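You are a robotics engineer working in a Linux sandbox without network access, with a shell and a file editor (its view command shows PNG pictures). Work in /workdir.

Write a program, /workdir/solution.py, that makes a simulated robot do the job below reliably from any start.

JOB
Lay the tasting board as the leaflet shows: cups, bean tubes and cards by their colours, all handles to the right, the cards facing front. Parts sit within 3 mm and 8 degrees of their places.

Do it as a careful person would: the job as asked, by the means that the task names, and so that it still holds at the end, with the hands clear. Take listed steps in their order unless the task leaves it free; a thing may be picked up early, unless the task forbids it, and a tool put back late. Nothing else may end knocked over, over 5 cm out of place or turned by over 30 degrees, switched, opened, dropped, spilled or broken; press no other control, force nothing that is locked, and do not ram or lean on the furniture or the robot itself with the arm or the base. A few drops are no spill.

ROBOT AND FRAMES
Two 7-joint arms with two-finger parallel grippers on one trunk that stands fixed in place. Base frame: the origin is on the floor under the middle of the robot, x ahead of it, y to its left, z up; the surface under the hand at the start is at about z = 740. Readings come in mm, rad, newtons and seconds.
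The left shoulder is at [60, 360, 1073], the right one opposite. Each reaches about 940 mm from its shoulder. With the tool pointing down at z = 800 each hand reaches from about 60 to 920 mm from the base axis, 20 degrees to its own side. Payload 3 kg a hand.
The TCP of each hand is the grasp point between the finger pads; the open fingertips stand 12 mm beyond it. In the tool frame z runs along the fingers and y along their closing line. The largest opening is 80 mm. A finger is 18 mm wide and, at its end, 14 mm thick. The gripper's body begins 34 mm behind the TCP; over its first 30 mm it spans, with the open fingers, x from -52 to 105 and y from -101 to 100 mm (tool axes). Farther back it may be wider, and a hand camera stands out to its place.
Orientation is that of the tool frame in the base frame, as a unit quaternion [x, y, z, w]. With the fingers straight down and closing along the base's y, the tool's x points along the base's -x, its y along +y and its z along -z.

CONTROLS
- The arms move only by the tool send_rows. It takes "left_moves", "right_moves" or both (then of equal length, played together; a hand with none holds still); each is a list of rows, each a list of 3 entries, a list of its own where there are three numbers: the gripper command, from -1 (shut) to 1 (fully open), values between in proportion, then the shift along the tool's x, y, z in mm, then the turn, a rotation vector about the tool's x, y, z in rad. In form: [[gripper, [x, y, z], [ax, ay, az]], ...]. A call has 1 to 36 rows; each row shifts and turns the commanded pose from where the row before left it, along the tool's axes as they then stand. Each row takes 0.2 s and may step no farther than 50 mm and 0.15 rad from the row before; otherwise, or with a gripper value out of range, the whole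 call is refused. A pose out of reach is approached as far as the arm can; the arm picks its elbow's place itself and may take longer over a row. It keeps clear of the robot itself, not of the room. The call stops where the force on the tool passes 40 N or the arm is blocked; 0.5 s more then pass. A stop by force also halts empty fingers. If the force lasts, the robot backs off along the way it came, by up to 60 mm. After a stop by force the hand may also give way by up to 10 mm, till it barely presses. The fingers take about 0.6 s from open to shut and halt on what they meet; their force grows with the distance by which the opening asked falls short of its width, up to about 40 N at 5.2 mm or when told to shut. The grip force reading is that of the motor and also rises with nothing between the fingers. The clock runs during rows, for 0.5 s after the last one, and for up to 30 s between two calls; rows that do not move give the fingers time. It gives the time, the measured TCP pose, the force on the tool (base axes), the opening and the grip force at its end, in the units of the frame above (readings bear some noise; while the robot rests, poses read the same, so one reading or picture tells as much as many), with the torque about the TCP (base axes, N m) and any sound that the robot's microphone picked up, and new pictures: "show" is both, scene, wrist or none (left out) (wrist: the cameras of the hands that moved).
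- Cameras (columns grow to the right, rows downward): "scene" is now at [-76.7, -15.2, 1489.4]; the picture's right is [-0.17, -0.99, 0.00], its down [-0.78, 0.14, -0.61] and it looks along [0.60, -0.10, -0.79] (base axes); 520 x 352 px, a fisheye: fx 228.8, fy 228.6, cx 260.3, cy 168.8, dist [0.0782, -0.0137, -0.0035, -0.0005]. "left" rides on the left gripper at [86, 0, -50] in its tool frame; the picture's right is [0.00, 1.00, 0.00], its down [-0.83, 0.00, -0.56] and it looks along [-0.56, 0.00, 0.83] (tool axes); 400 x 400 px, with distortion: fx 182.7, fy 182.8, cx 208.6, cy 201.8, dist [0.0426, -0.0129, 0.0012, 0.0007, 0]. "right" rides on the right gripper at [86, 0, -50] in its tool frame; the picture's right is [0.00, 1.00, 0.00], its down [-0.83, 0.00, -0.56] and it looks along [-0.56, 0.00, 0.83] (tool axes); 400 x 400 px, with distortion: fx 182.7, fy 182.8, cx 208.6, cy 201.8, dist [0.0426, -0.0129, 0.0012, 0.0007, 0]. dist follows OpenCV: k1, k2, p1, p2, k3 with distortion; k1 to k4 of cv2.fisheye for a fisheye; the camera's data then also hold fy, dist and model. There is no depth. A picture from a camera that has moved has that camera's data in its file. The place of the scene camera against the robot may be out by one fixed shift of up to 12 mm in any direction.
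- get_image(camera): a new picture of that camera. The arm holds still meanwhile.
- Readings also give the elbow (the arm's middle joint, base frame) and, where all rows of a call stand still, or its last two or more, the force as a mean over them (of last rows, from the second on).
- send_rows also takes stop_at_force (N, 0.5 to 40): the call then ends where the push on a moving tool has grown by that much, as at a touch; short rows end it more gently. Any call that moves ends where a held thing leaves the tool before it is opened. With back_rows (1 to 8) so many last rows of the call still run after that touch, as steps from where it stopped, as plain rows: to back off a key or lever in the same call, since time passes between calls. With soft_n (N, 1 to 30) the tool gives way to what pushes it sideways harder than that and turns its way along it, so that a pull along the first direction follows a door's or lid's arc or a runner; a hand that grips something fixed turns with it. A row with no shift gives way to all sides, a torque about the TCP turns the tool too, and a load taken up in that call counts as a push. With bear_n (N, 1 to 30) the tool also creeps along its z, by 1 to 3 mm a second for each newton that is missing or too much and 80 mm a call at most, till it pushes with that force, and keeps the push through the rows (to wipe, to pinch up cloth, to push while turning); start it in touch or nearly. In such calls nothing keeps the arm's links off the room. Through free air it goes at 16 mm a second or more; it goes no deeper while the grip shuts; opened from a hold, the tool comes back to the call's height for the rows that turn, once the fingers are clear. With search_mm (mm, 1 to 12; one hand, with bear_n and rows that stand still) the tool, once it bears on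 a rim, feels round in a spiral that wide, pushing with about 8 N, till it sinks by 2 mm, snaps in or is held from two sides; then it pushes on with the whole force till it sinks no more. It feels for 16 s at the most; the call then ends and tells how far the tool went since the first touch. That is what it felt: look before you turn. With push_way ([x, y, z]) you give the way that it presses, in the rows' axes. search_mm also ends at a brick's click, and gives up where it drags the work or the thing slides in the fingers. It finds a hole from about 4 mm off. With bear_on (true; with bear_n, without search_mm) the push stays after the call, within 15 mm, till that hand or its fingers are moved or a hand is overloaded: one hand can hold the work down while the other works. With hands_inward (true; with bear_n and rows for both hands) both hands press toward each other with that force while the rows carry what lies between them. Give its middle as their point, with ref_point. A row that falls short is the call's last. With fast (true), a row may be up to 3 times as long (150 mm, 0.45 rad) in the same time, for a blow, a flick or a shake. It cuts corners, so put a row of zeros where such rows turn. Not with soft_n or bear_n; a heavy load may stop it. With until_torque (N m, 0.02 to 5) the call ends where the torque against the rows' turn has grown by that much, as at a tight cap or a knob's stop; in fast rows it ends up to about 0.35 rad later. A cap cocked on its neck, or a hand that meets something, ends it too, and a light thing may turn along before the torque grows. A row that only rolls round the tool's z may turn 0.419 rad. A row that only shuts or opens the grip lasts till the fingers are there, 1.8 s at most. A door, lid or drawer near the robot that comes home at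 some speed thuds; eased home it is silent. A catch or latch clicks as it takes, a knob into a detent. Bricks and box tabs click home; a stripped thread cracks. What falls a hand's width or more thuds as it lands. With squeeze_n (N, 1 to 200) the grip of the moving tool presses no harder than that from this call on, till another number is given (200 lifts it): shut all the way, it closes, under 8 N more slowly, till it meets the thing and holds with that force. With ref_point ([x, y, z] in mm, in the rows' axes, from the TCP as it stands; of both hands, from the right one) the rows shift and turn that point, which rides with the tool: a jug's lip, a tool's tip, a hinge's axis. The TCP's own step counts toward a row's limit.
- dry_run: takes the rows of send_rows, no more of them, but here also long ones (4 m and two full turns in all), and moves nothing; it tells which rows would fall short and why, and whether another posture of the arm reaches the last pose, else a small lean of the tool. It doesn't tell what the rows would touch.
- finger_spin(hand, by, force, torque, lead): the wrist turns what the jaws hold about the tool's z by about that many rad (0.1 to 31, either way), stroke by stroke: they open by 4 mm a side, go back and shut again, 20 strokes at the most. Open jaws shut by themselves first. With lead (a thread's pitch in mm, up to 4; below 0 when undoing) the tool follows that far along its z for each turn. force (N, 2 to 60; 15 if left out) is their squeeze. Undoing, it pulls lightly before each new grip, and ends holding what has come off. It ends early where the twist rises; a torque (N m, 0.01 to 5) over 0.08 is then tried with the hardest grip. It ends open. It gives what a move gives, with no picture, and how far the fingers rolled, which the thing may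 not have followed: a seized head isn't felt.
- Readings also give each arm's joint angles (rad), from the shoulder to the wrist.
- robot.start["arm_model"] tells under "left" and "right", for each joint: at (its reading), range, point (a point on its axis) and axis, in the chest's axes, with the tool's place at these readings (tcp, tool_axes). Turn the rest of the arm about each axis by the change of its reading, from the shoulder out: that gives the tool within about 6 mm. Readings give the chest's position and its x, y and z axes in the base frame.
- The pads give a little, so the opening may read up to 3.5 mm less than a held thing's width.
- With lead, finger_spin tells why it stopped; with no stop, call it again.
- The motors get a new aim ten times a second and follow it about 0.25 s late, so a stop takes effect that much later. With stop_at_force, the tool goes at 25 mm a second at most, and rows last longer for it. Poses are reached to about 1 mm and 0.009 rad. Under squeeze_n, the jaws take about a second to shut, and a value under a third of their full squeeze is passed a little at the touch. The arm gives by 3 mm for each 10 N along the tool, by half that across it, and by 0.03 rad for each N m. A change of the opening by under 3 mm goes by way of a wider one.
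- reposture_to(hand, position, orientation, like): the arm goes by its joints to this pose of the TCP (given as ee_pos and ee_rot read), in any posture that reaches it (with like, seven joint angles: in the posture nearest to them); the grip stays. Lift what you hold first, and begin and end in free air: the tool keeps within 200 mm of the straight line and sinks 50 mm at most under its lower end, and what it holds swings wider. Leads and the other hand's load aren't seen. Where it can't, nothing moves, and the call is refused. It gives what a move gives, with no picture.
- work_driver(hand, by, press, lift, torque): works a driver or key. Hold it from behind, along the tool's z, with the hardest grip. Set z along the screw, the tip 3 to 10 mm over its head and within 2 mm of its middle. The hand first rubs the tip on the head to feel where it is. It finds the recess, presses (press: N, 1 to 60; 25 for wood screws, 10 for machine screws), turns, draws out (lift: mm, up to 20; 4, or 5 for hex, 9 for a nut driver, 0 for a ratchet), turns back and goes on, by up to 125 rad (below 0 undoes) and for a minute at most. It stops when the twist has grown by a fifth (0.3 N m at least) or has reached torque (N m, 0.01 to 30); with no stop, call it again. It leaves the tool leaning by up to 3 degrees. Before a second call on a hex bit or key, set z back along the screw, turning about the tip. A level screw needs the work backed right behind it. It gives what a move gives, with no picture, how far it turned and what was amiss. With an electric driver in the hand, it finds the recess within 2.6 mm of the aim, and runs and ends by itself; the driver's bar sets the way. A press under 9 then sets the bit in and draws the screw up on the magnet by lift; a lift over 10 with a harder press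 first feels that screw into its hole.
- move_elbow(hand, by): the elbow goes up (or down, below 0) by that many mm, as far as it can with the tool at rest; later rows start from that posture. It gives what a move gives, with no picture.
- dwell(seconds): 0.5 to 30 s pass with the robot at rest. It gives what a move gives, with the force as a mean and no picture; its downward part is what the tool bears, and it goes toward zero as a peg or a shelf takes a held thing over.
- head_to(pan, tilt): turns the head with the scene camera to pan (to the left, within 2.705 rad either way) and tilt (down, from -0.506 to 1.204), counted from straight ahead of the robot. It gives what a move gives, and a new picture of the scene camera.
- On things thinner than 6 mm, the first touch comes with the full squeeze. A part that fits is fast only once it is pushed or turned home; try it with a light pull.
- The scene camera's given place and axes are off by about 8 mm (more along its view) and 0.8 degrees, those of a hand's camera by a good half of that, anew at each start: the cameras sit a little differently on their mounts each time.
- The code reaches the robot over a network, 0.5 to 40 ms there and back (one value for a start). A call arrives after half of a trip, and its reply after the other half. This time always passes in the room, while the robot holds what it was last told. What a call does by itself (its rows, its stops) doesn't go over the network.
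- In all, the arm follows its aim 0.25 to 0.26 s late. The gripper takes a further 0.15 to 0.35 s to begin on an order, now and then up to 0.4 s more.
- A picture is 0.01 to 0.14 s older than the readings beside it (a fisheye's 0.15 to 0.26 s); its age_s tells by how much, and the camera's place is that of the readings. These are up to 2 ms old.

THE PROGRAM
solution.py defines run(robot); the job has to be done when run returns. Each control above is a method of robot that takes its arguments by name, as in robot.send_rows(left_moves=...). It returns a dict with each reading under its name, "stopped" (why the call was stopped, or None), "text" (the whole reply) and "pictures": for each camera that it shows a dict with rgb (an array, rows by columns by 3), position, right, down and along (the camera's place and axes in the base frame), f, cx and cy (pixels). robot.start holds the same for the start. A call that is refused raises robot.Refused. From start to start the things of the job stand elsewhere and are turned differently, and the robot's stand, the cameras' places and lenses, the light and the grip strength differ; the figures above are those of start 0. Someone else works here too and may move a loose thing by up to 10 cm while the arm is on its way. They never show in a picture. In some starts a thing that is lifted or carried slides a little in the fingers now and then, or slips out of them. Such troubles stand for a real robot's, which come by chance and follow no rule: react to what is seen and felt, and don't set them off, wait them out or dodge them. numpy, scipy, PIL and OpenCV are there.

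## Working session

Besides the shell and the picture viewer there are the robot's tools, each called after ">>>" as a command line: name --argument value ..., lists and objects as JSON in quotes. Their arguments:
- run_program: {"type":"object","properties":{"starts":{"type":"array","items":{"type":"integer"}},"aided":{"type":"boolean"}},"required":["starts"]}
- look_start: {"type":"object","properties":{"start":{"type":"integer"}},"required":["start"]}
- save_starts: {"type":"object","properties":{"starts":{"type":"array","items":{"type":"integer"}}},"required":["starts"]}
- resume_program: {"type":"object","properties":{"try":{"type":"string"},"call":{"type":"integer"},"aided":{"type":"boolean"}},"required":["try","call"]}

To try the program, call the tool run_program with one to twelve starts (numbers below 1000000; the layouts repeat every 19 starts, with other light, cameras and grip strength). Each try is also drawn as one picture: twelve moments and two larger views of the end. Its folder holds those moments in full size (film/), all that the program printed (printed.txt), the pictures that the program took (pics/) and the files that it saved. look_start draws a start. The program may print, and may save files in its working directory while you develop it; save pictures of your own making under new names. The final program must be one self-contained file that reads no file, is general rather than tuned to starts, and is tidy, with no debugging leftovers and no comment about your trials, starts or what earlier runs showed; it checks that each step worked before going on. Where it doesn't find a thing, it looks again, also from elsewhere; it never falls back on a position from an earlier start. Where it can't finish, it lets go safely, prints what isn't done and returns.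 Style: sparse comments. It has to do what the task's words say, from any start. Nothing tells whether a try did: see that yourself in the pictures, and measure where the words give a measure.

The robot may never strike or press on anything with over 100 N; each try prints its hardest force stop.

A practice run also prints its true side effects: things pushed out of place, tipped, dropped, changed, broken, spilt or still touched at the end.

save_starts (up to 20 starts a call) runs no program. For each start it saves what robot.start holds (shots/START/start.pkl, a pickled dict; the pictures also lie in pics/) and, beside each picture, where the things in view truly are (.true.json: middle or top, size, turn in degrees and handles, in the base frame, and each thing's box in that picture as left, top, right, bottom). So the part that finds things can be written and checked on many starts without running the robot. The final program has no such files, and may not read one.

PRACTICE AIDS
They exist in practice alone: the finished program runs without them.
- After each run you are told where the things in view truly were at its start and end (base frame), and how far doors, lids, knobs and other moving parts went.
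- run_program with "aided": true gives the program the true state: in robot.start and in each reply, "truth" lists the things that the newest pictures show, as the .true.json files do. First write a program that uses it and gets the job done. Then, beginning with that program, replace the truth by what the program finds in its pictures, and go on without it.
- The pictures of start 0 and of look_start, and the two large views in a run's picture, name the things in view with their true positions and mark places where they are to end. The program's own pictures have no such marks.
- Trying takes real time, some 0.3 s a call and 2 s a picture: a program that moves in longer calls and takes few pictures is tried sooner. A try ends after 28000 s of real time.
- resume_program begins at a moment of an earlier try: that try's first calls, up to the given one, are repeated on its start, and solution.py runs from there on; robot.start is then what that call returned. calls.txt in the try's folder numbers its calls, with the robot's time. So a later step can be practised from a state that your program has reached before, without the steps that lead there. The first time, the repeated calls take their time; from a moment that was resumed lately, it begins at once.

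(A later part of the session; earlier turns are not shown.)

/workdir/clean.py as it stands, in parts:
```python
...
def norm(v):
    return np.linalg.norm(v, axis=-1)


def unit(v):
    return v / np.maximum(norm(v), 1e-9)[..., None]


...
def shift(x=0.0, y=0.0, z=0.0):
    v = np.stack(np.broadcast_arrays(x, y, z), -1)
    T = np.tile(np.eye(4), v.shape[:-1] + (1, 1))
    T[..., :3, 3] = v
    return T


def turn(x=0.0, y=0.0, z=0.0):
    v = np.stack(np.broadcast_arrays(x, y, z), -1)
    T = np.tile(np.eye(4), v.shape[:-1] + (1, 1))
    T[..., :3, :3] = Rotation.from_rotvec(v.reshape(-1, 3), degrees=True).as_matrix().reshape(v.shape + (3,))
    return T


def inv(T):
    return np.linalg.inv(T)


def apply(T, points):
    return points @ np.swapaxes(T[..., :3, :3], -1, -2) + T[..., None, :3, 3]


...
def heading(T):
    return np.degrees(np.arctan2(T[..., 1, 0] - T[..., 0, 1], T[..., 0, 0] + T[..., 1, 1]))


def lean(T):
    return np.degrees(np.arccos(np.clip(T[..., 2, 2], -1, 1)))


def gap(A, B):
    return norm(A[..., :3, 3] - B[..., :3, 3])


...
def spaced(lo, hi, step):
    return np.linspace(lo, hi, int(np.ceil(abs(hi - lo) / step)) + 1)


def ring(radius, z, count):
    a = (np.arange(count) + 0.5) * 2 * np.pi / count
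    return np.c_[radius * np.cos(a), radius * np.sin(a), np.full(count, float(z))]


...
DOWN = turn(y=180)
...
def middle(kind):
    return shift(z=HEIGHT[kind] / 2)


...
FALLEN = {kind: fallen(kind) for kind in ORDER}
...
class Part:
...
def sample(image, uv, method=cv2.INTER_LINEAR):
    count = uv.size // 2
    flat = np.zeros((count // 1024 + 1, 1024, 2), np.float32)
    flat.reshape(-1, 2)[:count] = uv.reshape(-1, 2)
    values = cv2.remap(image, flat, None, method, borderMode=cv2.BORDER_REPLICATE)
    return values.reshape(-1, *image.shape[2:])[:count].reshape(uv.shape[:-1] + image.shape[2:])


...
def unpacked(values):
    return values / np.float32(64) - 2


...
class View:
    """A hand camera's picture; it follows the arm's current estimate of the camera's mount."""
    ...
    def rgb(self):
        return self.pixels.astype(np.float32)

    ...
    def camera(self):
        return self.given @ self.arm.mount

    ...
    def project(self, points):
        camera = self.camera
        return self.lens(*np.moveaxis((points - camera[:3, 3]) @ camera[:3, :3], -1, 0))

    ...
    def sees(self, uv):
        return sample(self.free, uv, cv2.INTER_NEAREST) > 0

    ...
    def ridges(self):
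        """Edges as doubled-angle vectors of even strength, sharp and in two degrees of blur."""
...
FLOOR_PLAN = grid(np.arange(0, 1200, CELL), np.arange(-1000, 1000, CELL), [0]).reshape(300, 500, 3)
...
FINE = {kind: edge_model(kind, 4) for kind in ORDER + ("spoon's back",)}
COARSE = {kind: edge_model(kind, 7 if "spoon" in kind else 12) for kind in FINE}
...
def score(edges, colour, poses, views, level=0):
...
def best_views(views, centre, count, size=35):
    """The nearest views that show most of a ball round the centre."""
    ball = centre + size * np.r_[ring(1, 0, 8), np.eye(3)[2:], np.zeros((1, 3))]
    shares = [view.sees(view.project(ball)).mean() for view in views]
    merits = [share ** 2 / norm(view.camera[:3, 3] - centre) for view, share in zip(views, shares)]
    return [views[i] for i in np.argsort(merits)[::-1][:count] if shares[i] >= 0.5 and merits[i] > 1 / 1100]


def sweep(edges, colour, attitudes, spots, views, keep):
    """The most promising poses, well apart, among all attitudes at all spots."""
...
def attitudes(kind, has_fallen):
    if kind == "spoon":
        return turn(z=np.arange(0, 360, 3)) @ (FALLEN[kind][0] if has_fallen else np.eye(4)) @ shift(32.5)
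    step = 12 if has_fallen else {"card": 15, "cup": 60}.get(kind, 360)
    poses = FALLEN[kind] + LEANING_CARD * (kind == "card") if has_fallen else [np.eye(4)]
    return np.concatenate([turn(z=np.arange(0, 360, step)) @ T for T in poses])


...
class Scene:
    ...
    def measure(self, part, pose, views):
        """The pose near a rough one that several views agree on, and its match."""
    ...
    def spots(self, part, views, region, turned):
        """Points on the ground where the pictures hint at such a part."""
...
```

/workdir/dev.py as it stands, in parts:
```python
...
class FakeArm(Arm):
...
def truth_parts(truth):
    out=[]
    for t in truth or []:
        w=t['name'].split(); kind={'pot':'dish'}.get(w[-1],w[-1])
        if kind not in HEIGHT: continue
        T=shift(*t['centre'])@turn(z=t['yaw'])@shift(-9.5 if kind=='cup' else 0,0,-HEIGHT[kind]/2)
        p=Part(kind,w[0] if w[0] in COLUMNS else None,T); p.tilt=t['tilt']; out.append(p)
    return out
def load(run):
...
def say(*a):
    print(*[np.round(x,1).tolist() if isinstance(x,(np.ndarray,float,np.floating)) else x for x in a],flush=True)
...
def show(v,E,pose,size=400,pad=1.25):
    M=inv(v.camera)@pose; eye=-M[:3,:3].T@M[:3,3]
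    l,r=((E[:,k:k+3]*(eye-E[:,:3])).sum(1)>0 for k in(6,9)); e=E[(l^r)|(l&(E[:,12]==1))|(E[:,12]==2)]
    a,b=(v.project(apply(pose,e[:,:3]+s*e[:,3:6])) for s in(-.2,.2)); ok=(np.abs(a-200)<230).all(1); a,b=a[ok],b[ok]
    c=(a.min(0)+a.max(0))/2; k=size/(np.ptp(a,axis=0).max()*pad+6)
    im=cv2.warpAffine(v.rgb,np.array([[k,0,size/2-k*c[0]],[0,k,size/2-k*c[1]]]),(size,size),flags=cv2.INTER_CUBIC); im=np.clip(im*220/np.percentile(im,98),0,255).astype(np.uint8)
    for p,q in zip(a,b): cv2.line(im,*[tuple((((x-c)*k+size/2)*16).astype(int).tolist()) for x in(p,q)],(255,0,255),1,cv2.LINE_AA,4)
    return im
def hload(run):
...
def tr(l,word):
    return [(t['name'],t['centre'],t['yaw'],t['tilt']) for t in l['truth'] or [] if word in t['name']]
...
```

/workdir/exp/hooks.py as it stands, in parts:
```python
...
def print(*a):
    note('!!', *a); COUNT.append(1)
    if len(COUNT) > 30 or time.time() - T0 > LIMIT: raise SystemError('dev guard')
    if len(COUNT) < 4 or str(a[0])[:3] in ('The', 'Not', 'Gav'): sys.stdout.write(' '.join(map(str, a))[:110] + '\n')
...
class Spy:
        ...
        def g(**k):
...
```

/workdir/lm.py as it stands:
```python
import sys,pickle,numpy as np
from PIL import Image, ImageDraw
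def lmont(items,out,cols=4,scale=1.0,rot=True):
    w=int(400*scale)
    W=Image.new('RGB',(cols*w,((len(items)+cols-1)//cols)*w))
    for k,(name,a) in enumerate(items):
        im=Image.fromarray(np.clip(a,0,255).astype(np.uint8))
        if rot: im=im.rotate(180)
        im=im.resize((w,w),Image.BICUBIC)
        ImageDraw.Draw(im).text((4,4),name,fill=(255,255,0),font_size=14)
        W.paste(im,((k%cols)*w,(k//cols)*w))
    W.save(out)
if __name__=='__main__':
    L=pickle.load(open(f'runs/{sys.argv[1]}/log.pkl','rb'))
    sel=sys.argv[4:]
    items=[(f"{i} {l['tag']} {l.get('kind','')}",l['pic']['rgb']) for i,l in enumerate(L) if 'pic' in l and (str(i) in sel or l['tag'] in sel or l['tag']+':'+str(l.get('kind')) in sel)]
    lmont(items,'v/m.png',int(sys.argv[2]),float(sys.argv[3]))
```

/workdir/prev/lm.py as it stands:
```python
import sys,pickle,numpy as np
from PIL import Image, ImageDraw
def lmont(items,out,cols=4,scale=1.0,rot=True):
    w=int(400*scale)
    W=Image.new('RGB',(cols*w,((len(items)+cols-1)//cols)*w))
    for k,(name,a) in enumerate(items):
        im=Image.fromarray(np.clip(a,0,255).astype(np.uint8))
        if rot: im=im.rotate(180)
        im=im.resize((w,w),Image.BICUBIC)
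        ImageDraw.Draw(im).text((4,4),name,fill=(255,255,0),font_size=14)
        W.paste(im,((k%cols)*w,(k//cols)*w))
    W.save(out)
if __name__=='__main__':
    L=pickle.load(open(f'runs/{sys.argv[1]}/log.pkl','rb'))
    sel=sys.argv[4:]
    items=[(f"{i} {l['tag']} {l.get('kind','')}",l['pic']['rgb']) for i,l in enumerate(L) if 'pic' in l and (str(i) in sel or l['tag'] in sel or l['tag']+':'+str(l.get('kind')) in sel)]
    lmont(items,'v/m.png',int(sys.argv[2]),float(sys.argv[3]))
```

```bash
cd /workdir && export OMP_NUM_THREADS=1 && awk '/== plan 385/,/== plan 651/' runs/042_start105/trace.txt | grep -v "^   off\|elbow" | cut -c1-170 | head -100; python - <<'E'
from dev import *
L,arms,sc=hload('042_start105'); last=None
for i,l in enumerate(L):
    t=[x[1:] for x in tr(l,'glass')] if 'truth' in l else None
    if t and 60<i<130 and t!=last: say(i,l.get('tag'),t); last=t
E
```

```text
== plan 385 glass left contact [0.0, 0.0, 56.0] tilt 0.0 0.0 cost 1.5 seat [640.3, -98.5, 754.4] 0.0 shun 0 took 0.4 real 1017
   sight 97 glass m 85 d [0.7, 0.0]
   down -1.3 [0.7, -2.2] 
   sight 98 glass m 106 d [0.2, 0.0]
   load 99 m [2, 12] d [0.0, 0.0, 0.0] 0.0 w 45.0
   board fit 1 60 [-1.2, 0.0]
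   down 19.1 [0.9, -1.9] stop
   load 100 m [2, 11] d [0.0, 0.0, 0.0] 0.0 w 45.0
   down 19.7 [0.3, 2.4] stop
   down 19.3 [-0.4, -1.0] stop
   down 19.1 [0.2, 0.7] stop
   load 101 m [11, 12] d [0.0, 0.0, 0.0] 0.0 w 45.1
   down 18.4 [-0.3, 0.0] stop
   load 102 m [11, 11] d [0.0, 0.0, 0.0] 0.0 w 45.1
   down 17.3 [0.8, 0.3] stop
   down 16.4 [0.7, -1.0] stop
   down 15.6 [-1.2, 1.0] stop
   load 103 m [-11, 17] d [0.0, 0.0, 0.0] 0.0 w 45.1
   down 14.7 [1.0, -0.6] stop
   load 104 m [0, 11] d [0.0, 0.0, 0.0] 0.0 w 44.9
   down 13.4 [-1.0, -0.5] stop
   down 11.2 [2.1, 0.4] stop
   down 10.2 [-0.7, -1.1] stop
   load 105 m [8, 23] d [0.0, 0.0, 0.0] 0.0 w 44.9
   down 8.6 [0.2, 1.2] stop
   load 106 m [8, 17] d [0.0, 0.0, 0.0] 0.0 w 44.9
   down 7.1 [-0.6, -0.9] stop
   load 107 m [16, 37] d [0.0, 0.0, 0.0] 0.0 w 44.9
   down 2.8 [-1.0, 1.3] 
   down 0.4 [-0.8, 0.2] 
  measure 112 green cup 96 [473.6, 354.4, 748.4] d [0.3, 0.4]
  measure 112 blue cup 97 [565.8, 349.4, 748.4] d [0.4, 0.3]
  measure 112 glass 89 [640.0, 116.6, 754.4] d [0.8, 0.0]
  measure 112 glass -1 [481.5, 201.1, 745.5] d [5.0, 0.0]
  search glass [(44, 422, 238, 768, 87), (40, 582, 86, 774, 87)] 13 s
  measure 117 glass 39 [422.3, 238.8, 767.6] d [0.5, 0.1]
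  measure 122 glass 32 [574.4, 85.5, 783.6] d [12.3, 0.3]
!! the glass does not go down
   board fit 6 85 [-0.1, -0.1]
   board fit 6 39 [-1.8, -0.8]
   board fit 6 85 [-1.9, -0.8]
  measure 128 red card 92 [691.9, 94.2, 750.4] d [0.2, 0.1]
  measure 128 green card 89 [691.4, -11.8, 750.4] d [0.6, 0.5]
  measure 128 blue card 116 [692.1, -121.1, 750.4] d [0.7, 0.2]
  measure 128 red tube 88 [640.1, 66.4, 746.4] d [0.6, 0.0]
  measure 128 green tube 91 [640.3, -41.5, 746.4] d [0.4, 0.0]
  measure 128 blue tube 92 [640.3, -149.3, 746.4] d [0.6, 0.0]
  measure 128 glass 97 [639.5, 116.2, 754.4] d [0.8, 0.0]
  measure 128 glass 85 [639.9, 9.2, 754.4] d [0.3, 0.0]
  search glass [] 11 s
  measure 154 red card 65 [692.9, 94.9, 750.4] d [1.1, 0.6]
  measure 154 blue tube 101 [640.2, -149.1, 746.4] d [0.2, 0.0]
  measure 154 red cup 111 [657.4, 343.6, 748.4] d [0.0, 0.2]
  measure 154 green cup 96 [473.7, 354.1, 748.4] d [0.3, 0.1]
  measure 154 blue cup 92 [565.3, 348.9, 748.4] d [0.6, 0.2]
  measure 154 dish 120 [745.4, 294.1, 748.4] d [0.2, 0.0]
  measure 154 glass 96 [639.9, 115.9, 754.4] d [0.4, 0.0]
  measure 154 spoon 138 [725.6, -457.7, 756.4] d [0.5, 0.0]
  measure 154 spoon 140 [607.5, -460.5, 756.4] d [0.7, 0.1]
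  measure 154 spoon 131 [489.8, -463.6, 756.4] d [1.0, 0.4]
  search glass [] 40 s
  measure 180 red card 73 [693.5, 94.3, 750.4] d [0.8, 0.9]
  measure 180 red tube 75 [640.4, 66.0, 746.4] d [0.4, 0.0]
  measure 180 blue tube 88 [640.6, -149.1, 746.4] d [0.4, 0.0]
  measure 180 red cup 106 [657.2, 343.8, 748.4] d [0.3, 0.2]
  measure 180 green cup 104 [473.4, 354.3, 748.4] d [0.4, 0.2]
  measure 180 blue cup 94 [565.3, 349.1, 748.4] d [0.2, 0.2]
  measure 180 dish 108 [745.1, 294.6, 748.4] d [0.6, 0.0]
  measure 180 glass 101 [639.8, 116.0, 754.4] d [0.1, 0.0]
  measure 180 glass 90 [640.4, 9.0, 754.4] d [0.5, 0.0]
  measure 180 spoon 118 [727.0, -457.9, 756.4] d [1.3, 0.2]
  measure 180 spoon 145 [608.1, -460.6, 756.4] d [0.6, 0.0]
  measure 180 spoon 138 [490.0, -463.7, 756.4] d [0.3, 0.5]
  search glass [(60, 1179, -182, 776, 94), (50, 625, -123, 774, 87)] 30 s
  measure 185 glass 0 [1178.9, -182.3, 776.3] d [0.0, 0.0]
  measure 190 glass 9 [623.4, -122.5, 773.4] d [1.1, 1.8]
== plan 651 dish left contact [0.0, 0.0, 29.0] tilt 0.0 0.0 cost 2.6 seat [572.3, -204.8, 754.4] 0.0 shun 1 took 3.3 real 1388
61 look_round [([485.0, 207.0, 784.0], 15.0, 0), ([427.0, -9.0, 776.0], 26.0, 0), ([631.0, 236.0, 784.0], -93.0, 0)]
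91 put [([485.0, 207.0, 784.0], 15.0, 0), ([427.0, -9.0, 776.0], 26.0, 0), ([632.0, 116.0, 823.0], -108.0, 0)]
92 carry [([485.0, 207.0, 784.0], 15.0, 0), ([427.0, -9.0, 776.0], 26.0, 0), ([639.0, 117.0, 790.0], -108.0, 0)]
95 put [([485.0, 207.0, 784.0], 15.0, 0), ([641.0, 11.0, 823.0], 41.0, 0), ([639.0, 117.0, 790.0], -108.0, 0)]
96 carry [([485.0, 207.0, 784.0], 15.0, 0), ([640.0, 10.0, 790.0], 41.0, 0), ([639.0, 117.0, 790.0], -108.0, 0)]
99 put [([627.0, -86.0, 803.0], 9.0, 22), ([640.0, 10.0, 790.0], 41.0, 0), ([639.0, 117.0, 790.0], -108.0, 0)]
100 put [([626.0, -84.0, 816.0], 10.0, 24), ([640.0, 10.0, 790.0], 41.0, 0), ([639.0, 117.0, 790.0], -108.0, 0)]
101 put [([624.0, -82.0, 817.0], 10.0, 29), ([640.0, 10.0, 790.0], 41.0, 0), ([639.0, 117.0, 790.0], -108.0, 0)]
102 put [([624.0, -82.0, 818.0], 11.0, 31), ([640.0, 10.0, 790.0], 41.0, 0), ([639.0, 117.0, 790.0], -108.0, 0)]
103 put [([619.0, -79.0, 818.0], 13.0, 37), ([640.0, 10.0, 790.0], 41.0, 0), ([639.0, 117.0, 790.0], -108.0, 0)]
104 put [([622.0, -81.0, 817.0], 13.0, 39), ([640.0, 10.0, 790.0], 41.0, 0), ([639.0, 117.0, 790.0], -108.0, 0)]
105 put [([617.0, -78.0, 813.0], 15.0, 46), ([640.0, 10.0, 790.0], 41.0, 0), ([639.0, 117.0, 790.0], -108.0, 0)]
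106 put [([622.0, -74.0, 813.0], 16.0, 49), ([640.0, 10.0, 790.0], 41.0, 0), ([639.0, 117.0, 790.0], -108.0, 0)]
107 put [([457.0, 224.0, 813.0], 31.0, 50), ([640.0, 10.0, 790.0], 41.0, 0), ([639.0, 117.0, 790.0], -108.0, 0)]
108 look_round [([452.0, 220.0, 769.0], 49.0, 88), ([640.0, 10.0, 790.0], 41.0, 0), ([639.0, 117.0, 790.0], -108.0, 0)]
```

```bash
cd /workdir && export OMP_NUM_THREADS=1 && python - <<'E'
from dev import *
L,arms,sc=hload('042_start105'); ims=[]
for i in (95,99,100,103,107):
    l=L[i]; v=l['view']; ims.append(cv2.resize(v.pixels[60:330,70:340],(500,500),interpolation=cv2.INTER_CUBIC))
    t=[x for x in l['truth'] if 'glass' in x['name'] and x['centre'][2]>795][0]; say(i,l['tool'][:3,3],heading(l['tool']@DOWN),apply(inv(l['tool']),np.array([t['centre']]))[0],t['tilt'],(l['held']@middle('glass'))[:3,3],l['width'])
    if i==99: print(t)
for i in range(113,117):
    v=L[i]['view']; c=v.project(np.array([[452,220,769.]]))[0].astype(int); c=np.clip(c,70,330); ims.append(cv2.resize(v.pixels[c[1]-70:c[1]+70,c[0]-70:c[0]+70],(500,500),interpolation=cv2.INTER_CUBIC))
cv2.imwrite('v/m.png',np.vstack([np.hstack(ims[k:k+3]) for k in (0,3,6)])[...,::-1])
E
```

```text
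95 [640.3, 11.2, 846.2] 44.8 [-0.3, -0.4, 23.2] 0 [0.1, 0.1, 22.7] 45.2
99 [639.8, -99.0, 845.1] -44.6 [17.8, 0.6, 42.3] 22 [-0.4, 0.1, 21.6] 45.0
{'name': 'small water glass', 'centre': [627.0, -86.0, 803.0], 'size': [47.0, 46.0, 72.0], 'yaw': 9.0, 'tilt': 22, 'foot_top_z': [757.0, 849.0]}
100 [639.8, -98.1, 857.1] -44.7 [19.3, 0.6, 41.3] 24 [-0.4, 0.1, 21.6] 45.0
103 [636.6, -98.1, 855.0] -44.6 [25.8, 1.4, 37.1] 37 [-0.4, 0.1, 21.6] 45.1
107 [483.7, 205.8, 844.7] -30.0 [32.1, 2.5, 31.8] 50 [-0.4, 0.1, 21.6] 44.9
```

View /workdir/v/m.png

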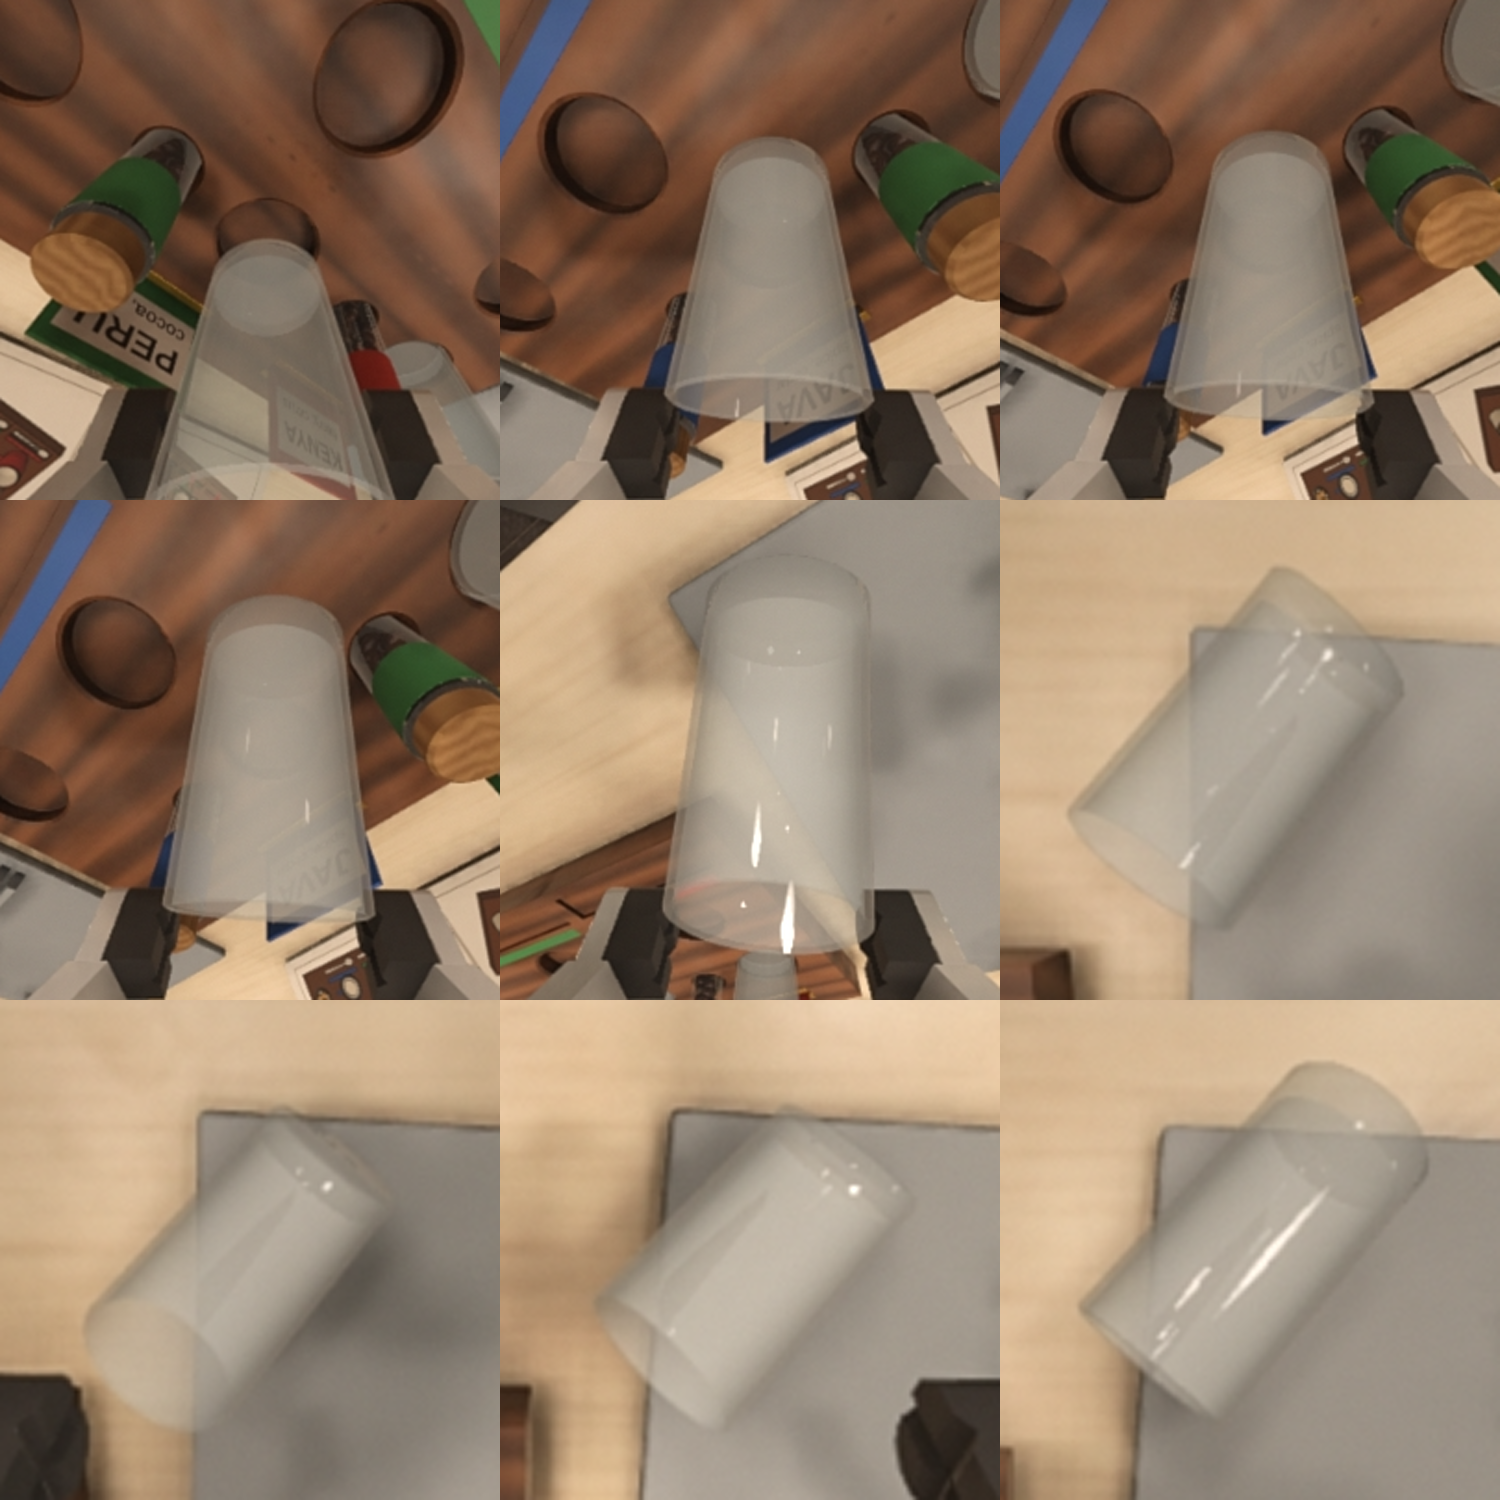

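```bash
cd /workdir && export OMP_NUM_THREADS=1 && cat > t_a.py <<'E'
from dev import *
L,arms,sc=hload('042_start105'); part=Part('glass'); ims=[]
for a,b in((108,113),(113,118)):
    vs=[L[i]['view'] for i in range(a,b)]
    for yaw in (-35,145):
        T=shift(452,220,748)@turn(z=yaw)@FALLEN['glass'][0]; P,m=sc.measure(part,T,vs); say(a,yaw,int(m*100),P[:3,3],(P@middle('glass'))[:3,3],P[:3,2]*100,[int(100*score(FINE['glass'],None,P[None],[v])[0]/.38) for v in vs])
        if yaw==-35 and a==113: Q=P
for v in vs[:4]:
    ims.append(show(v,FINE['glass'],Q,400))
for v in vs[:4]:
    c=v.project((Q@middle('glass'))[None,:3,3])[0].astype(int); r=norm(unpacked(v.ridges[0]))[c[1]-50:c[1]+50,c[0]-50:c[0]+50]; ims.append(np.dstack([cv2.resize(np.clip(r*255,0,255).astype(np.uint8),(400,400),interpolation=cv2.INTER_NEAREST)]*3))
for v in vs[:4]:
    c=v.project((Q@middle('glass'))[None,:3,3])[0].astype(int); r=v.rgb[c[1]-50:c[1]+50,c[0]-50:c[0]+50]; ims.append(cv2.resize(np.clip((r-r.mean((0,1)))*3+128,0,255).astype(np.uint8),(400,400),interpolation=cv2.INTER_CUBIC))
cv2.imwrite('v/m.png',np.vstack([np.hstack(ims[k:k+4]) for k in (0,4,8)])[...,::-1])
E
python t_a.py
```

```text
108 -35 60 [423.9, 242.0, 767.6] [451.7, 219.1, 769.5] [77.1, -63.5, 5.1] [85, 32, 16, 86, 44]
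108 145 48 [479.8, 193.3, 775.0] [450.7, 214.2, 770.8] [-80.6, 58.0, -11.8] [38, 53, 41, 32, 59]
113 -35 57 [424.3, 241.8, 767.6] [452.0, 218.9, 769.5] [76.9, -63.7, 5.1] [73, 63, 16, 60, 47]
113 145 43 [480.3, 194.9, 771.9] [450.3, 214.8, 771.1] [-83.2, 55.4, -2.2] [46, 23, 51, 33, 49]
```

View /workdir/v/m.png

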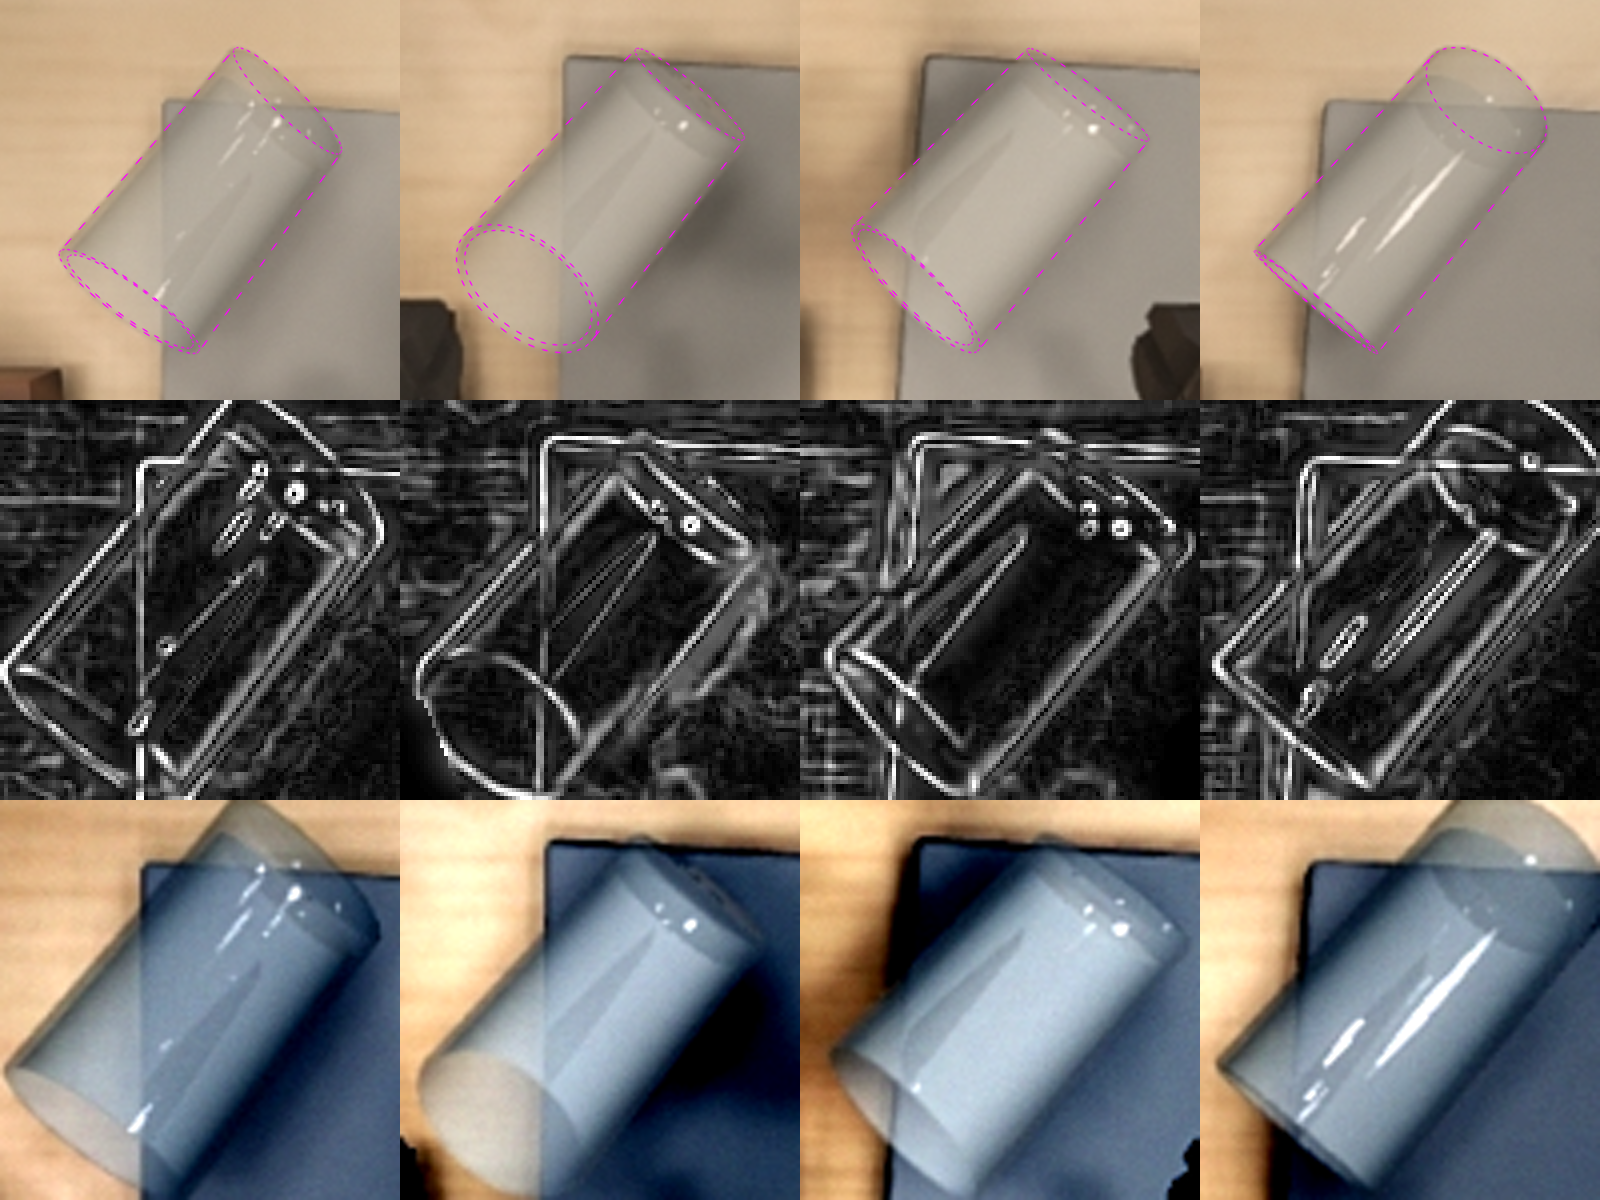

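```bash
cd /workdir && export OMP_NUM_THREADS=1 && ls runs/*/log.pkl | cut -d/ -f2 | tr '\n' ' ' && cat > t_gs.py <<'E'
# collects glass cases (pose, views) and all in-hand pictures: glasses.pkl, loads.pkl
from dev import *
G=[];H=[]
def pack(l,arms): return dict(hand=l['hand'],mount=arms[l['hand']].mount,white=arms[l['hand']].white,pic=l['pic'],tool=l['tool'],width=l['width'])
for f in sorted(glob.glob('runs/*/log.pkl')):
    run=f.split('/')[1]
    if run<'024' or run[:3] in('037','038'): continue
    try: L,arms,sc=hload(run)
    except Exception as e: continue
    P=[i for i,l in enumerate(L) if 'pic' in l]
    for i in P:
        l=L[i]
        if l['tag']=='put' and l['truth']:
            k,c=l['load']; nom=(l['tool']@l['held']@middle(k))[:3,3]; w={'dish':'pot','card':'card'}.get(k,k)
            t=sorted([x for x in l['truth'] if (w in x['name'] or k in x['name']) and (not c or c in x['name'])],key=lambda x:norm(np.array(x['centre'])-nom))
            if t and norm(np.array(t[0]['centre'])-nom)<60:
                T=truth_parts(t[:1])[0].pose; e=norm((T@middle(k))[:3,3]-nom)
                if e>2.5 or t[0]['tilt']>3 or i%5==0: H.append(dict(pack(l,arms),run=run,i=i,load=l['load'],held=l['held'],t=t[0],centre=(T@middle(k))[:3,3]))
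    first=[i for i in P if L[i]['tag']=='take']
    if not first or first[0]<30: continue
    first=first[0]; sv=[i for i in P if i<first and L[i]['tag'] in('look_over_table','find_board')]; cl=[i for i in P if i<first and L[i]['tag']=='look_round']
    for k,c,T in L[first]['parts']:
        if k!='glass' or T is None: continue
        c=(T@middle(k))[:3,3]
        if min([norm(np.array(x[1])-c) for i in sv for x in tr(L[i],'glass')],default=9)>3: continue
        if lean(T)<30 and len(G)%3: 
            G.append(None); continue
        for idx in (sv,cl):
            vs=best_views([L[i]['view'] for i in idx],c,6 if idx is sv else 5)
            if len(vs)>=4 and (idx is sv or min(norm(v.camera[:3,3]-c) for v in vs)<200): G.append(dict(run=run,T=T,board=sc.board,close=idx is cl,views=[pack(L[i],arms) for i in idx if any(L[i]['view'] is v for v in vs)]))
    if run=='042_start105':
        T=shift(452,220,748)@turn(z=-38)@FALLEN['glass'][0]
        for a,b in((108,113),(113,118),(129,155),(155,181)):
            vs=best_views([L[i]['view'] for i in range(a,b)],T[:3,3],6); G.append(dict(run=run,T=sc.measure(Part('glass'),T,[L[i]['view'] for i in range(113,118)])[0],board=sc.board,close=a==113,views=[pack(L[i],arms) for i in range(a,b) if any(L[i]['view'] is v for v in vs)]))
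G=[g for g in G if g]; pickle.dump(G,open('glasses.pkl','wb')); pickle.dump(H,open('loads.pkl','wb')); print(len(G),sum(lean(g['T'])>30 for g in G),len(H))
E
cat >> dev.py <<'E'
def mkview(c):
    a=FakeArm(c['hand']); a.mount=c['mount']; a.white=c['white']; a.l=c; return View(c['pic'],a)
E
timeout 570 python t_gs.py
```

```text
005_start0 006_start0 007_start0 008_start0 009_start0 011_start1 011_start13 011_start2 011_start5 013_start10 013_start12 013_start15 013_start17 013_start3 013_start4 013_start6 013_start7 013_start8 013_start9 014_start0 014_start3 017_start0 017_start15 017_start3 017_start6 018_start12 018_start17 018_start22 018_start9 020_start19 020_start20 020_start21 020_start23 020_start24 020_start26 022_start19 023_start19 024_start19 025_start27 025_start29 025_start30 025_start32 025_start40 025_start42 026_start25 026_start27 026_start30 026_start32 026_start33 026_start35 027_start30 028_start30 029_start30 030_start30 031_start27 031_start32 031_start33 031_start35 032_start34 032_start37 032_start38 032_start39 032_start41 032_start43 032_start44 032_start49 035_start54 035_start56 035_start58 035_start59 036_start69 036_start70 036_start72 036_start74 036_start76 036_start79 036_start84 036_start85 037_start69 037_start70 037_start72 037_start74 037_start76 037_start79 037_start84 037_start85 038_start69 038_start70 038_start72 038_start74 038_start76 038_start79 038_start84 038_start85 042_start103 042_start104 042_start105 042_start106 042_start107 042_start108 042_start109 042_start95 59 8 353
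```

```bash
cd /workdir && export OMP_NUM_THREADS=1 && cat > t_a.py <<'E'
from dev import *
G=pickle.load(open('glasses.pkl','rb')); part=Part('glass')
print([(g['run'][:3]+g['run'][9:],g['close']) for g in G if lean(g['T'])>30])
def ringedges(r,z):
    p=ring(r,z,36); q=np.roll(p,-1,0); return (p+q)/2/np.cos(np.pi/36)*[1,1,np.cos(np.pi/36)],q-p
def sup(v,T,mid,vec):
    a=v.project(apply(T,mid)); d=v.project(apply(T,mid+vec/8))-a; c,s=unit(d).T; r=unpacked(sample(v.ridges[0],a)); return (-r[:,0]*(c*c-s*s)-r[:,1]*2*c*s),v.sees(a)
for name,sel in (('upright close',lambda g:lean(g['T'])<30 and g['close']),('upright survey',lambda g:lean(g['T'])<30 and not g['close']),('lying',lambda g:lean(g['T'])>30)):
    acc={}
    for g in filter(sel,G):
        T=g['T']
        for v in map(mkview,g['views']):
            eye=apply(inv(T),v.camera[None,:3,3])[0]
            for lab,r,z in [('bot',r,0) for r in(18.6,19.6,20.6)]+[(f'in{z}',r,z) for z in (5,6.5,8,9.5) for r in (16.5,17.5,18.5)]+[('rim',r,72.3) for r in(20.5,21.3,22.1,22.9,23.7,24.5)]:
                m,e=ringedges(r,z); s,ok=sup(v,T,m,e); near=((eye-m)[:,:2]*m[:,:2]).sum(1)>0; cap=(eye[2]>z)==(z>40)
                for k,w in (('outline',near!=cap),('crease',near&cap),('hidden',~near&~cap)): acc.setdefault((lab,r),{}).setdefault(k,[]).extend(s[w&ok])
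            d=np.hypot(*eye[:2])
            if d>30:
                for dr in (-3,-2.4,-1.8,-1.2,-.6,0,.6):
                    z=spaced(12,68,7); r=19.6+z*4.1/72.3+dr; re=19.6+eye[2]*4.1/72.3+dr
                    if d<re+3: continue
                    for sg in(-1,1):
                        a=np.arctan2(eye[1],eye[0])+sg*np.arccos(re/d); m=np.c_[r*np.cos(a),r*np.sin(a),z]; s,ok=sup(v,T,m,np.gradient(m,axis=0)); acc.setdefault(('side',dr),{}).setdefault('outline',[]).extend(s[ok])
    print(name,sum(map(sel,G)),' | '.join(f"{k[0]} {k[1]} "+'/'.join(str(int(100*np.mean(x))) if len(x) else '-' for x in a.values()) for k,a in acc.items()))
E
python t_a.py
```

```text
[('02625', False), ('03244', False), ('03669', False), ('042105', False), ('042105', True), ('042105', False), ('042105', False), ('042107', False)]
upright close 11 bot 18.6 22/-/9 | bot 19.6 33/-/25 | bot 20.6 27/-/32 | in5 16.5 5/-/-9 | in5 17.5 7/-/1 | in5 18.5 5/-/34 | in6.5 16.5 4/-/-10 | in6.5 17.5 10/-/11 | in6.5 18.5 5/-/49 | in8 16.5 1/-/-7 | in8 17.5 12/-/29 | in8 18.5 8/-/57 | in9.5 16.5 -1/-/5 | in9.5 17.5 10/-/47 | in9.5 18.5 12/-/50 | rim 20.5 6/2/- | rim 21.3 51/14/- | rim 22.1 22/6/- | rim 22.9 4/25/- | rim 23.7 23/36/- | rim 24.5 9/4/- | side -3 1 | side -2.4 10 | side -1.8 18 | side -1.2 24 | side -0.6 29 | side 0 29 | side 0.6 20
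upright survey 40 bot 18.6 33/-/8 | bot 19.6 55/-/17 | bot 20.6 41/-/23 | in5 16.5 5/-/-5 | in5 17.5 2/-/2 | in5 18.5 2/-/23 | in6.5 16.5 9/-/-5 | in6.5 17.5 7/-/12 | in6.5 18.5 5/-/36 | in8 16.5 6/-/2 | in8 17.5 12/-/29 | in8 18.5 10/-/40 | in9.5 16.5 0/-/18 | in9.5 17.5 10/-/39 | in9.5 18.5 15/-/31 | rim 20.5 16/4/- | rim 21.3 41/12/- | rim 22.1 33/15/- | rim 22.9 26/30/- | rim 23.7 30/36/- | rim 24.5 15/14/- | side -3 6 | side -2.4 19 | side -1.8 33 | side -1.2 46 | side -0.6 53 | side 0 48 | side 0.6 31
lying 8 bot 18.6 40/20/2 | bot 19.6 53/21/6 | bot 20.6 47/19/8 | in5 16.5 3/-3/0 | in5 17.5 1/-2/0 | in5 18.5 1/-2/1 | in6.5 16.5 7/0/4 | in6.5 17.5 7/1/5 | in6.5 18.5 5/3/7 | in8 16.5 5/10/11 | in8 17.5 8/12/7 | in8 18.5 13/13/3 | in9.5 16.5 0/6/-3 | in9.5 17.5 0/3/-5 | in9.5 18.5 5/1/-4 | rim 20.5 25/15/26 | rim 21.3 33/19/26 | rim 22.1 44/22/25 | rim 22.9 51/26/22 | rim 23.7 49/27/19 | rim 24.5 37/22/13 | side -3 -1 | side -2.4 -4 | side -1.8 2 | side -1.2 16 | side -0.6 31 | side 0 40 | side 0.6 32
```

```bash
cd /workdir && export OMP_NUM_THREADS=1 && grep -h "search glass" runs/0{25,26,32,33,35,36,42}*/trace.txt | grep -o "([0-9]*, [0-9-]*, [0-9-]*, [0-9]*, [0-9]*)" | tr -d '(),' | awk '$1>=50{print $1"("$2","$3","$4","$5")"}' | sort -n | head -70 | tr '\n' ' '; echo; cat > t_a.py <<'E'
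from dev import *
G=[g for g in pickle.load(open('glasses.pkl','rb')) if lean(g['T'])>30]; part=Part('glass'); rng=np.random.default_rng(0)
for g in G:
    sc=Scene(); sc.board=g['board']; vs=list(map(mkview,g['views'])); T=g['T']; c=(T@middle('glass'))[:3,3]; sc.open[:]=True; sc.bare[:]=g['run']!='042_start105'
    out=[]
    for k in range(6):
        P,m=sc.measure(part,shift(*c)@shift(*rng.uniform(-2.5,2.5,2))@turn(z=rng.uniform(-6,6))@shift(*-c)@T,vs); out.append(f"{m*100:.0f}:{gap(P,T):.0f}")
    turned=attitudes('glass',True); t=time.time()
    rough=sweep(COARSE['glass'],None,turned,sc.spots(part,vs,norm(FLOOR_PLAN[...,:2]-c[:2])<70,turned),vs,12)
    say(g['run'],g['close'],*out,'| rough',[(int(score(COARSE['glass'],None,R[None],vs[:5],2)[0]*100),int(norm((R@middle('glass'))[:3,3]-c)),int(lean(inv(R)@T))) for R in rough[:7]],int(score(COARSE['glass'],None,T[None],vs[:5],2)[0]*100),int(time.time()-t))
E
python t_a.py
```

```text
50(428,246,768,87) 50(617,-23,793,96) 50(625,-123,774,87) 51(566,-22,789,93) 51(615,-23,790,94) 52(360,-300,760,77) 52(550,-35,789,93) 53(401,304,769,89) 57(642,-98,764,0) 59(498,201,748,0) 60(1179,-182,776,94) 60(632,-142,783,87) 61(1176,-185,778,96) 62(403,-274,767,87) 62(671,-285,767,87) 63(1188,-181,773,94) 65(532,-165,783,89) 67(434,180,747,0) 67(520,-164,783,87) 68(573,308,748,0) 68(642,-98,763,0) 69(484,207,747,0) 69(555,342,748,0) 70(310,294,748,0) 70(408,229,748,0) 71(296,98,740,0) 71(309,294,748,0) 71(721,154,749,0) 72(609,286,748,0) 72(721,154,748,0) 73(622,220,748,0) 73(631,235,748,0) 73(636,208,747,0) 75(456,280,748,0) 76(436,151,740,0) 76(577,338,748,0) 76(722,155,748,0) 77(381,344,748,0) 78(555,212,747,0) 78(623,219,748,0) 78(674,257,748,0) 79(292,-93,740,0) 79(337,-91,740,0) 79(435,180,747,0) 79(554,212,747,0) 79(630,236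,747,0) 79(637,208,747,0) 79(675,257,749,0) 80(393,235,740,0) 80(492,53,741,0) 80(497,84,763,0) 80(520,272,748,0) 80(555,343,748,0) 80(559,275,748,0) 81(408,229,748,0) 81(437,381,748,0) 81(461,109,759,87) 81(466,312,748,0) 81(485,205,748,0) 81(582,209,754,0) 81(609,287,748,0) 81(698,259,748,0) 82(396,-36,740,0) 82(408,229,748,0) 82(419,92,740,0) 82(436,152,740,0) 82(520,274,748,0) 82(695,376,748,0) 82(697,260,748,0) 82(709,266,748,0) 
026_start25 False 99:0 99:0 99:0 99:0 99:0 99:0 | rough [(17, 1, 5), (7, 3, 170), (7, 63, 88), (5, 17, 90), (8, 21, 90), (7, 63, 90), (11, 28, 88)] 35 0
032_start44 False 90:0 90:0 90:0 90:0 90:0 90:0 | rough [(12, 3, 5), (13, 26, 90), (13, 34, 172), (9, 2, 172), (6, 53, 90), (8, 19, 90), (11, 55, 90)] 35 0
036_start69 False 127:0 127:0 127:0 127:0 127:0 127:0 | rough [(27, 1, 5), (24, 5, 171), (16, 8, 18), (15, 35, 170), (13, 57, 90), (12, 69, 171), (11, 68, 170)] 41 0
042_start105 False 45:4 45:4 45:4 61:0 61:0 61:0 | rough [(15, 4, 8), (11, 8, 169), (11, 24, 87), (10, 24, 92), (10, 20, 87), (9, 19, 92), (9, 19, 87)] 17 1
042_start105 True 57:0 57:0 57:0 57:0 57:0 57:0 | rough [(13, 2, 3), (10, 4, 173), (9, 22, 92), (8, 25, 87), (8, 9, 8), (7, 8, 87), (7, 24, 92)] 11 1
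042_start105 False 48:5 42:5 42:5 42:5 42:5 71:0 | rough [(13, 7, 3), (12, 4, 8), (10, 60, 39), (9, 4, 169), (9, 69, 123), (9, 32, 151), (8, 57, 123)] 16 1
042_start105 False 51:1 46:5 46:5 46:5 51:1 46:5 | rough [(14, 4, 8), (11, 11, 173), (11, 8, 3), (8, 38, 3), (7, 32, 92), (8, 39, 140), (8, 8, 173)] 14 1
042_start107 False 121:0 121:0 121:0 121:0 121:0 121:0 | rough [(29, 0, 5), (24, 3, 172), (13, 7, 18), (12, 36, 170), (12, 67, 170), (12, 67, 160), (11, 68, 172)] 40 0grep: runs/033*/trace.txt: No such file or directory
```

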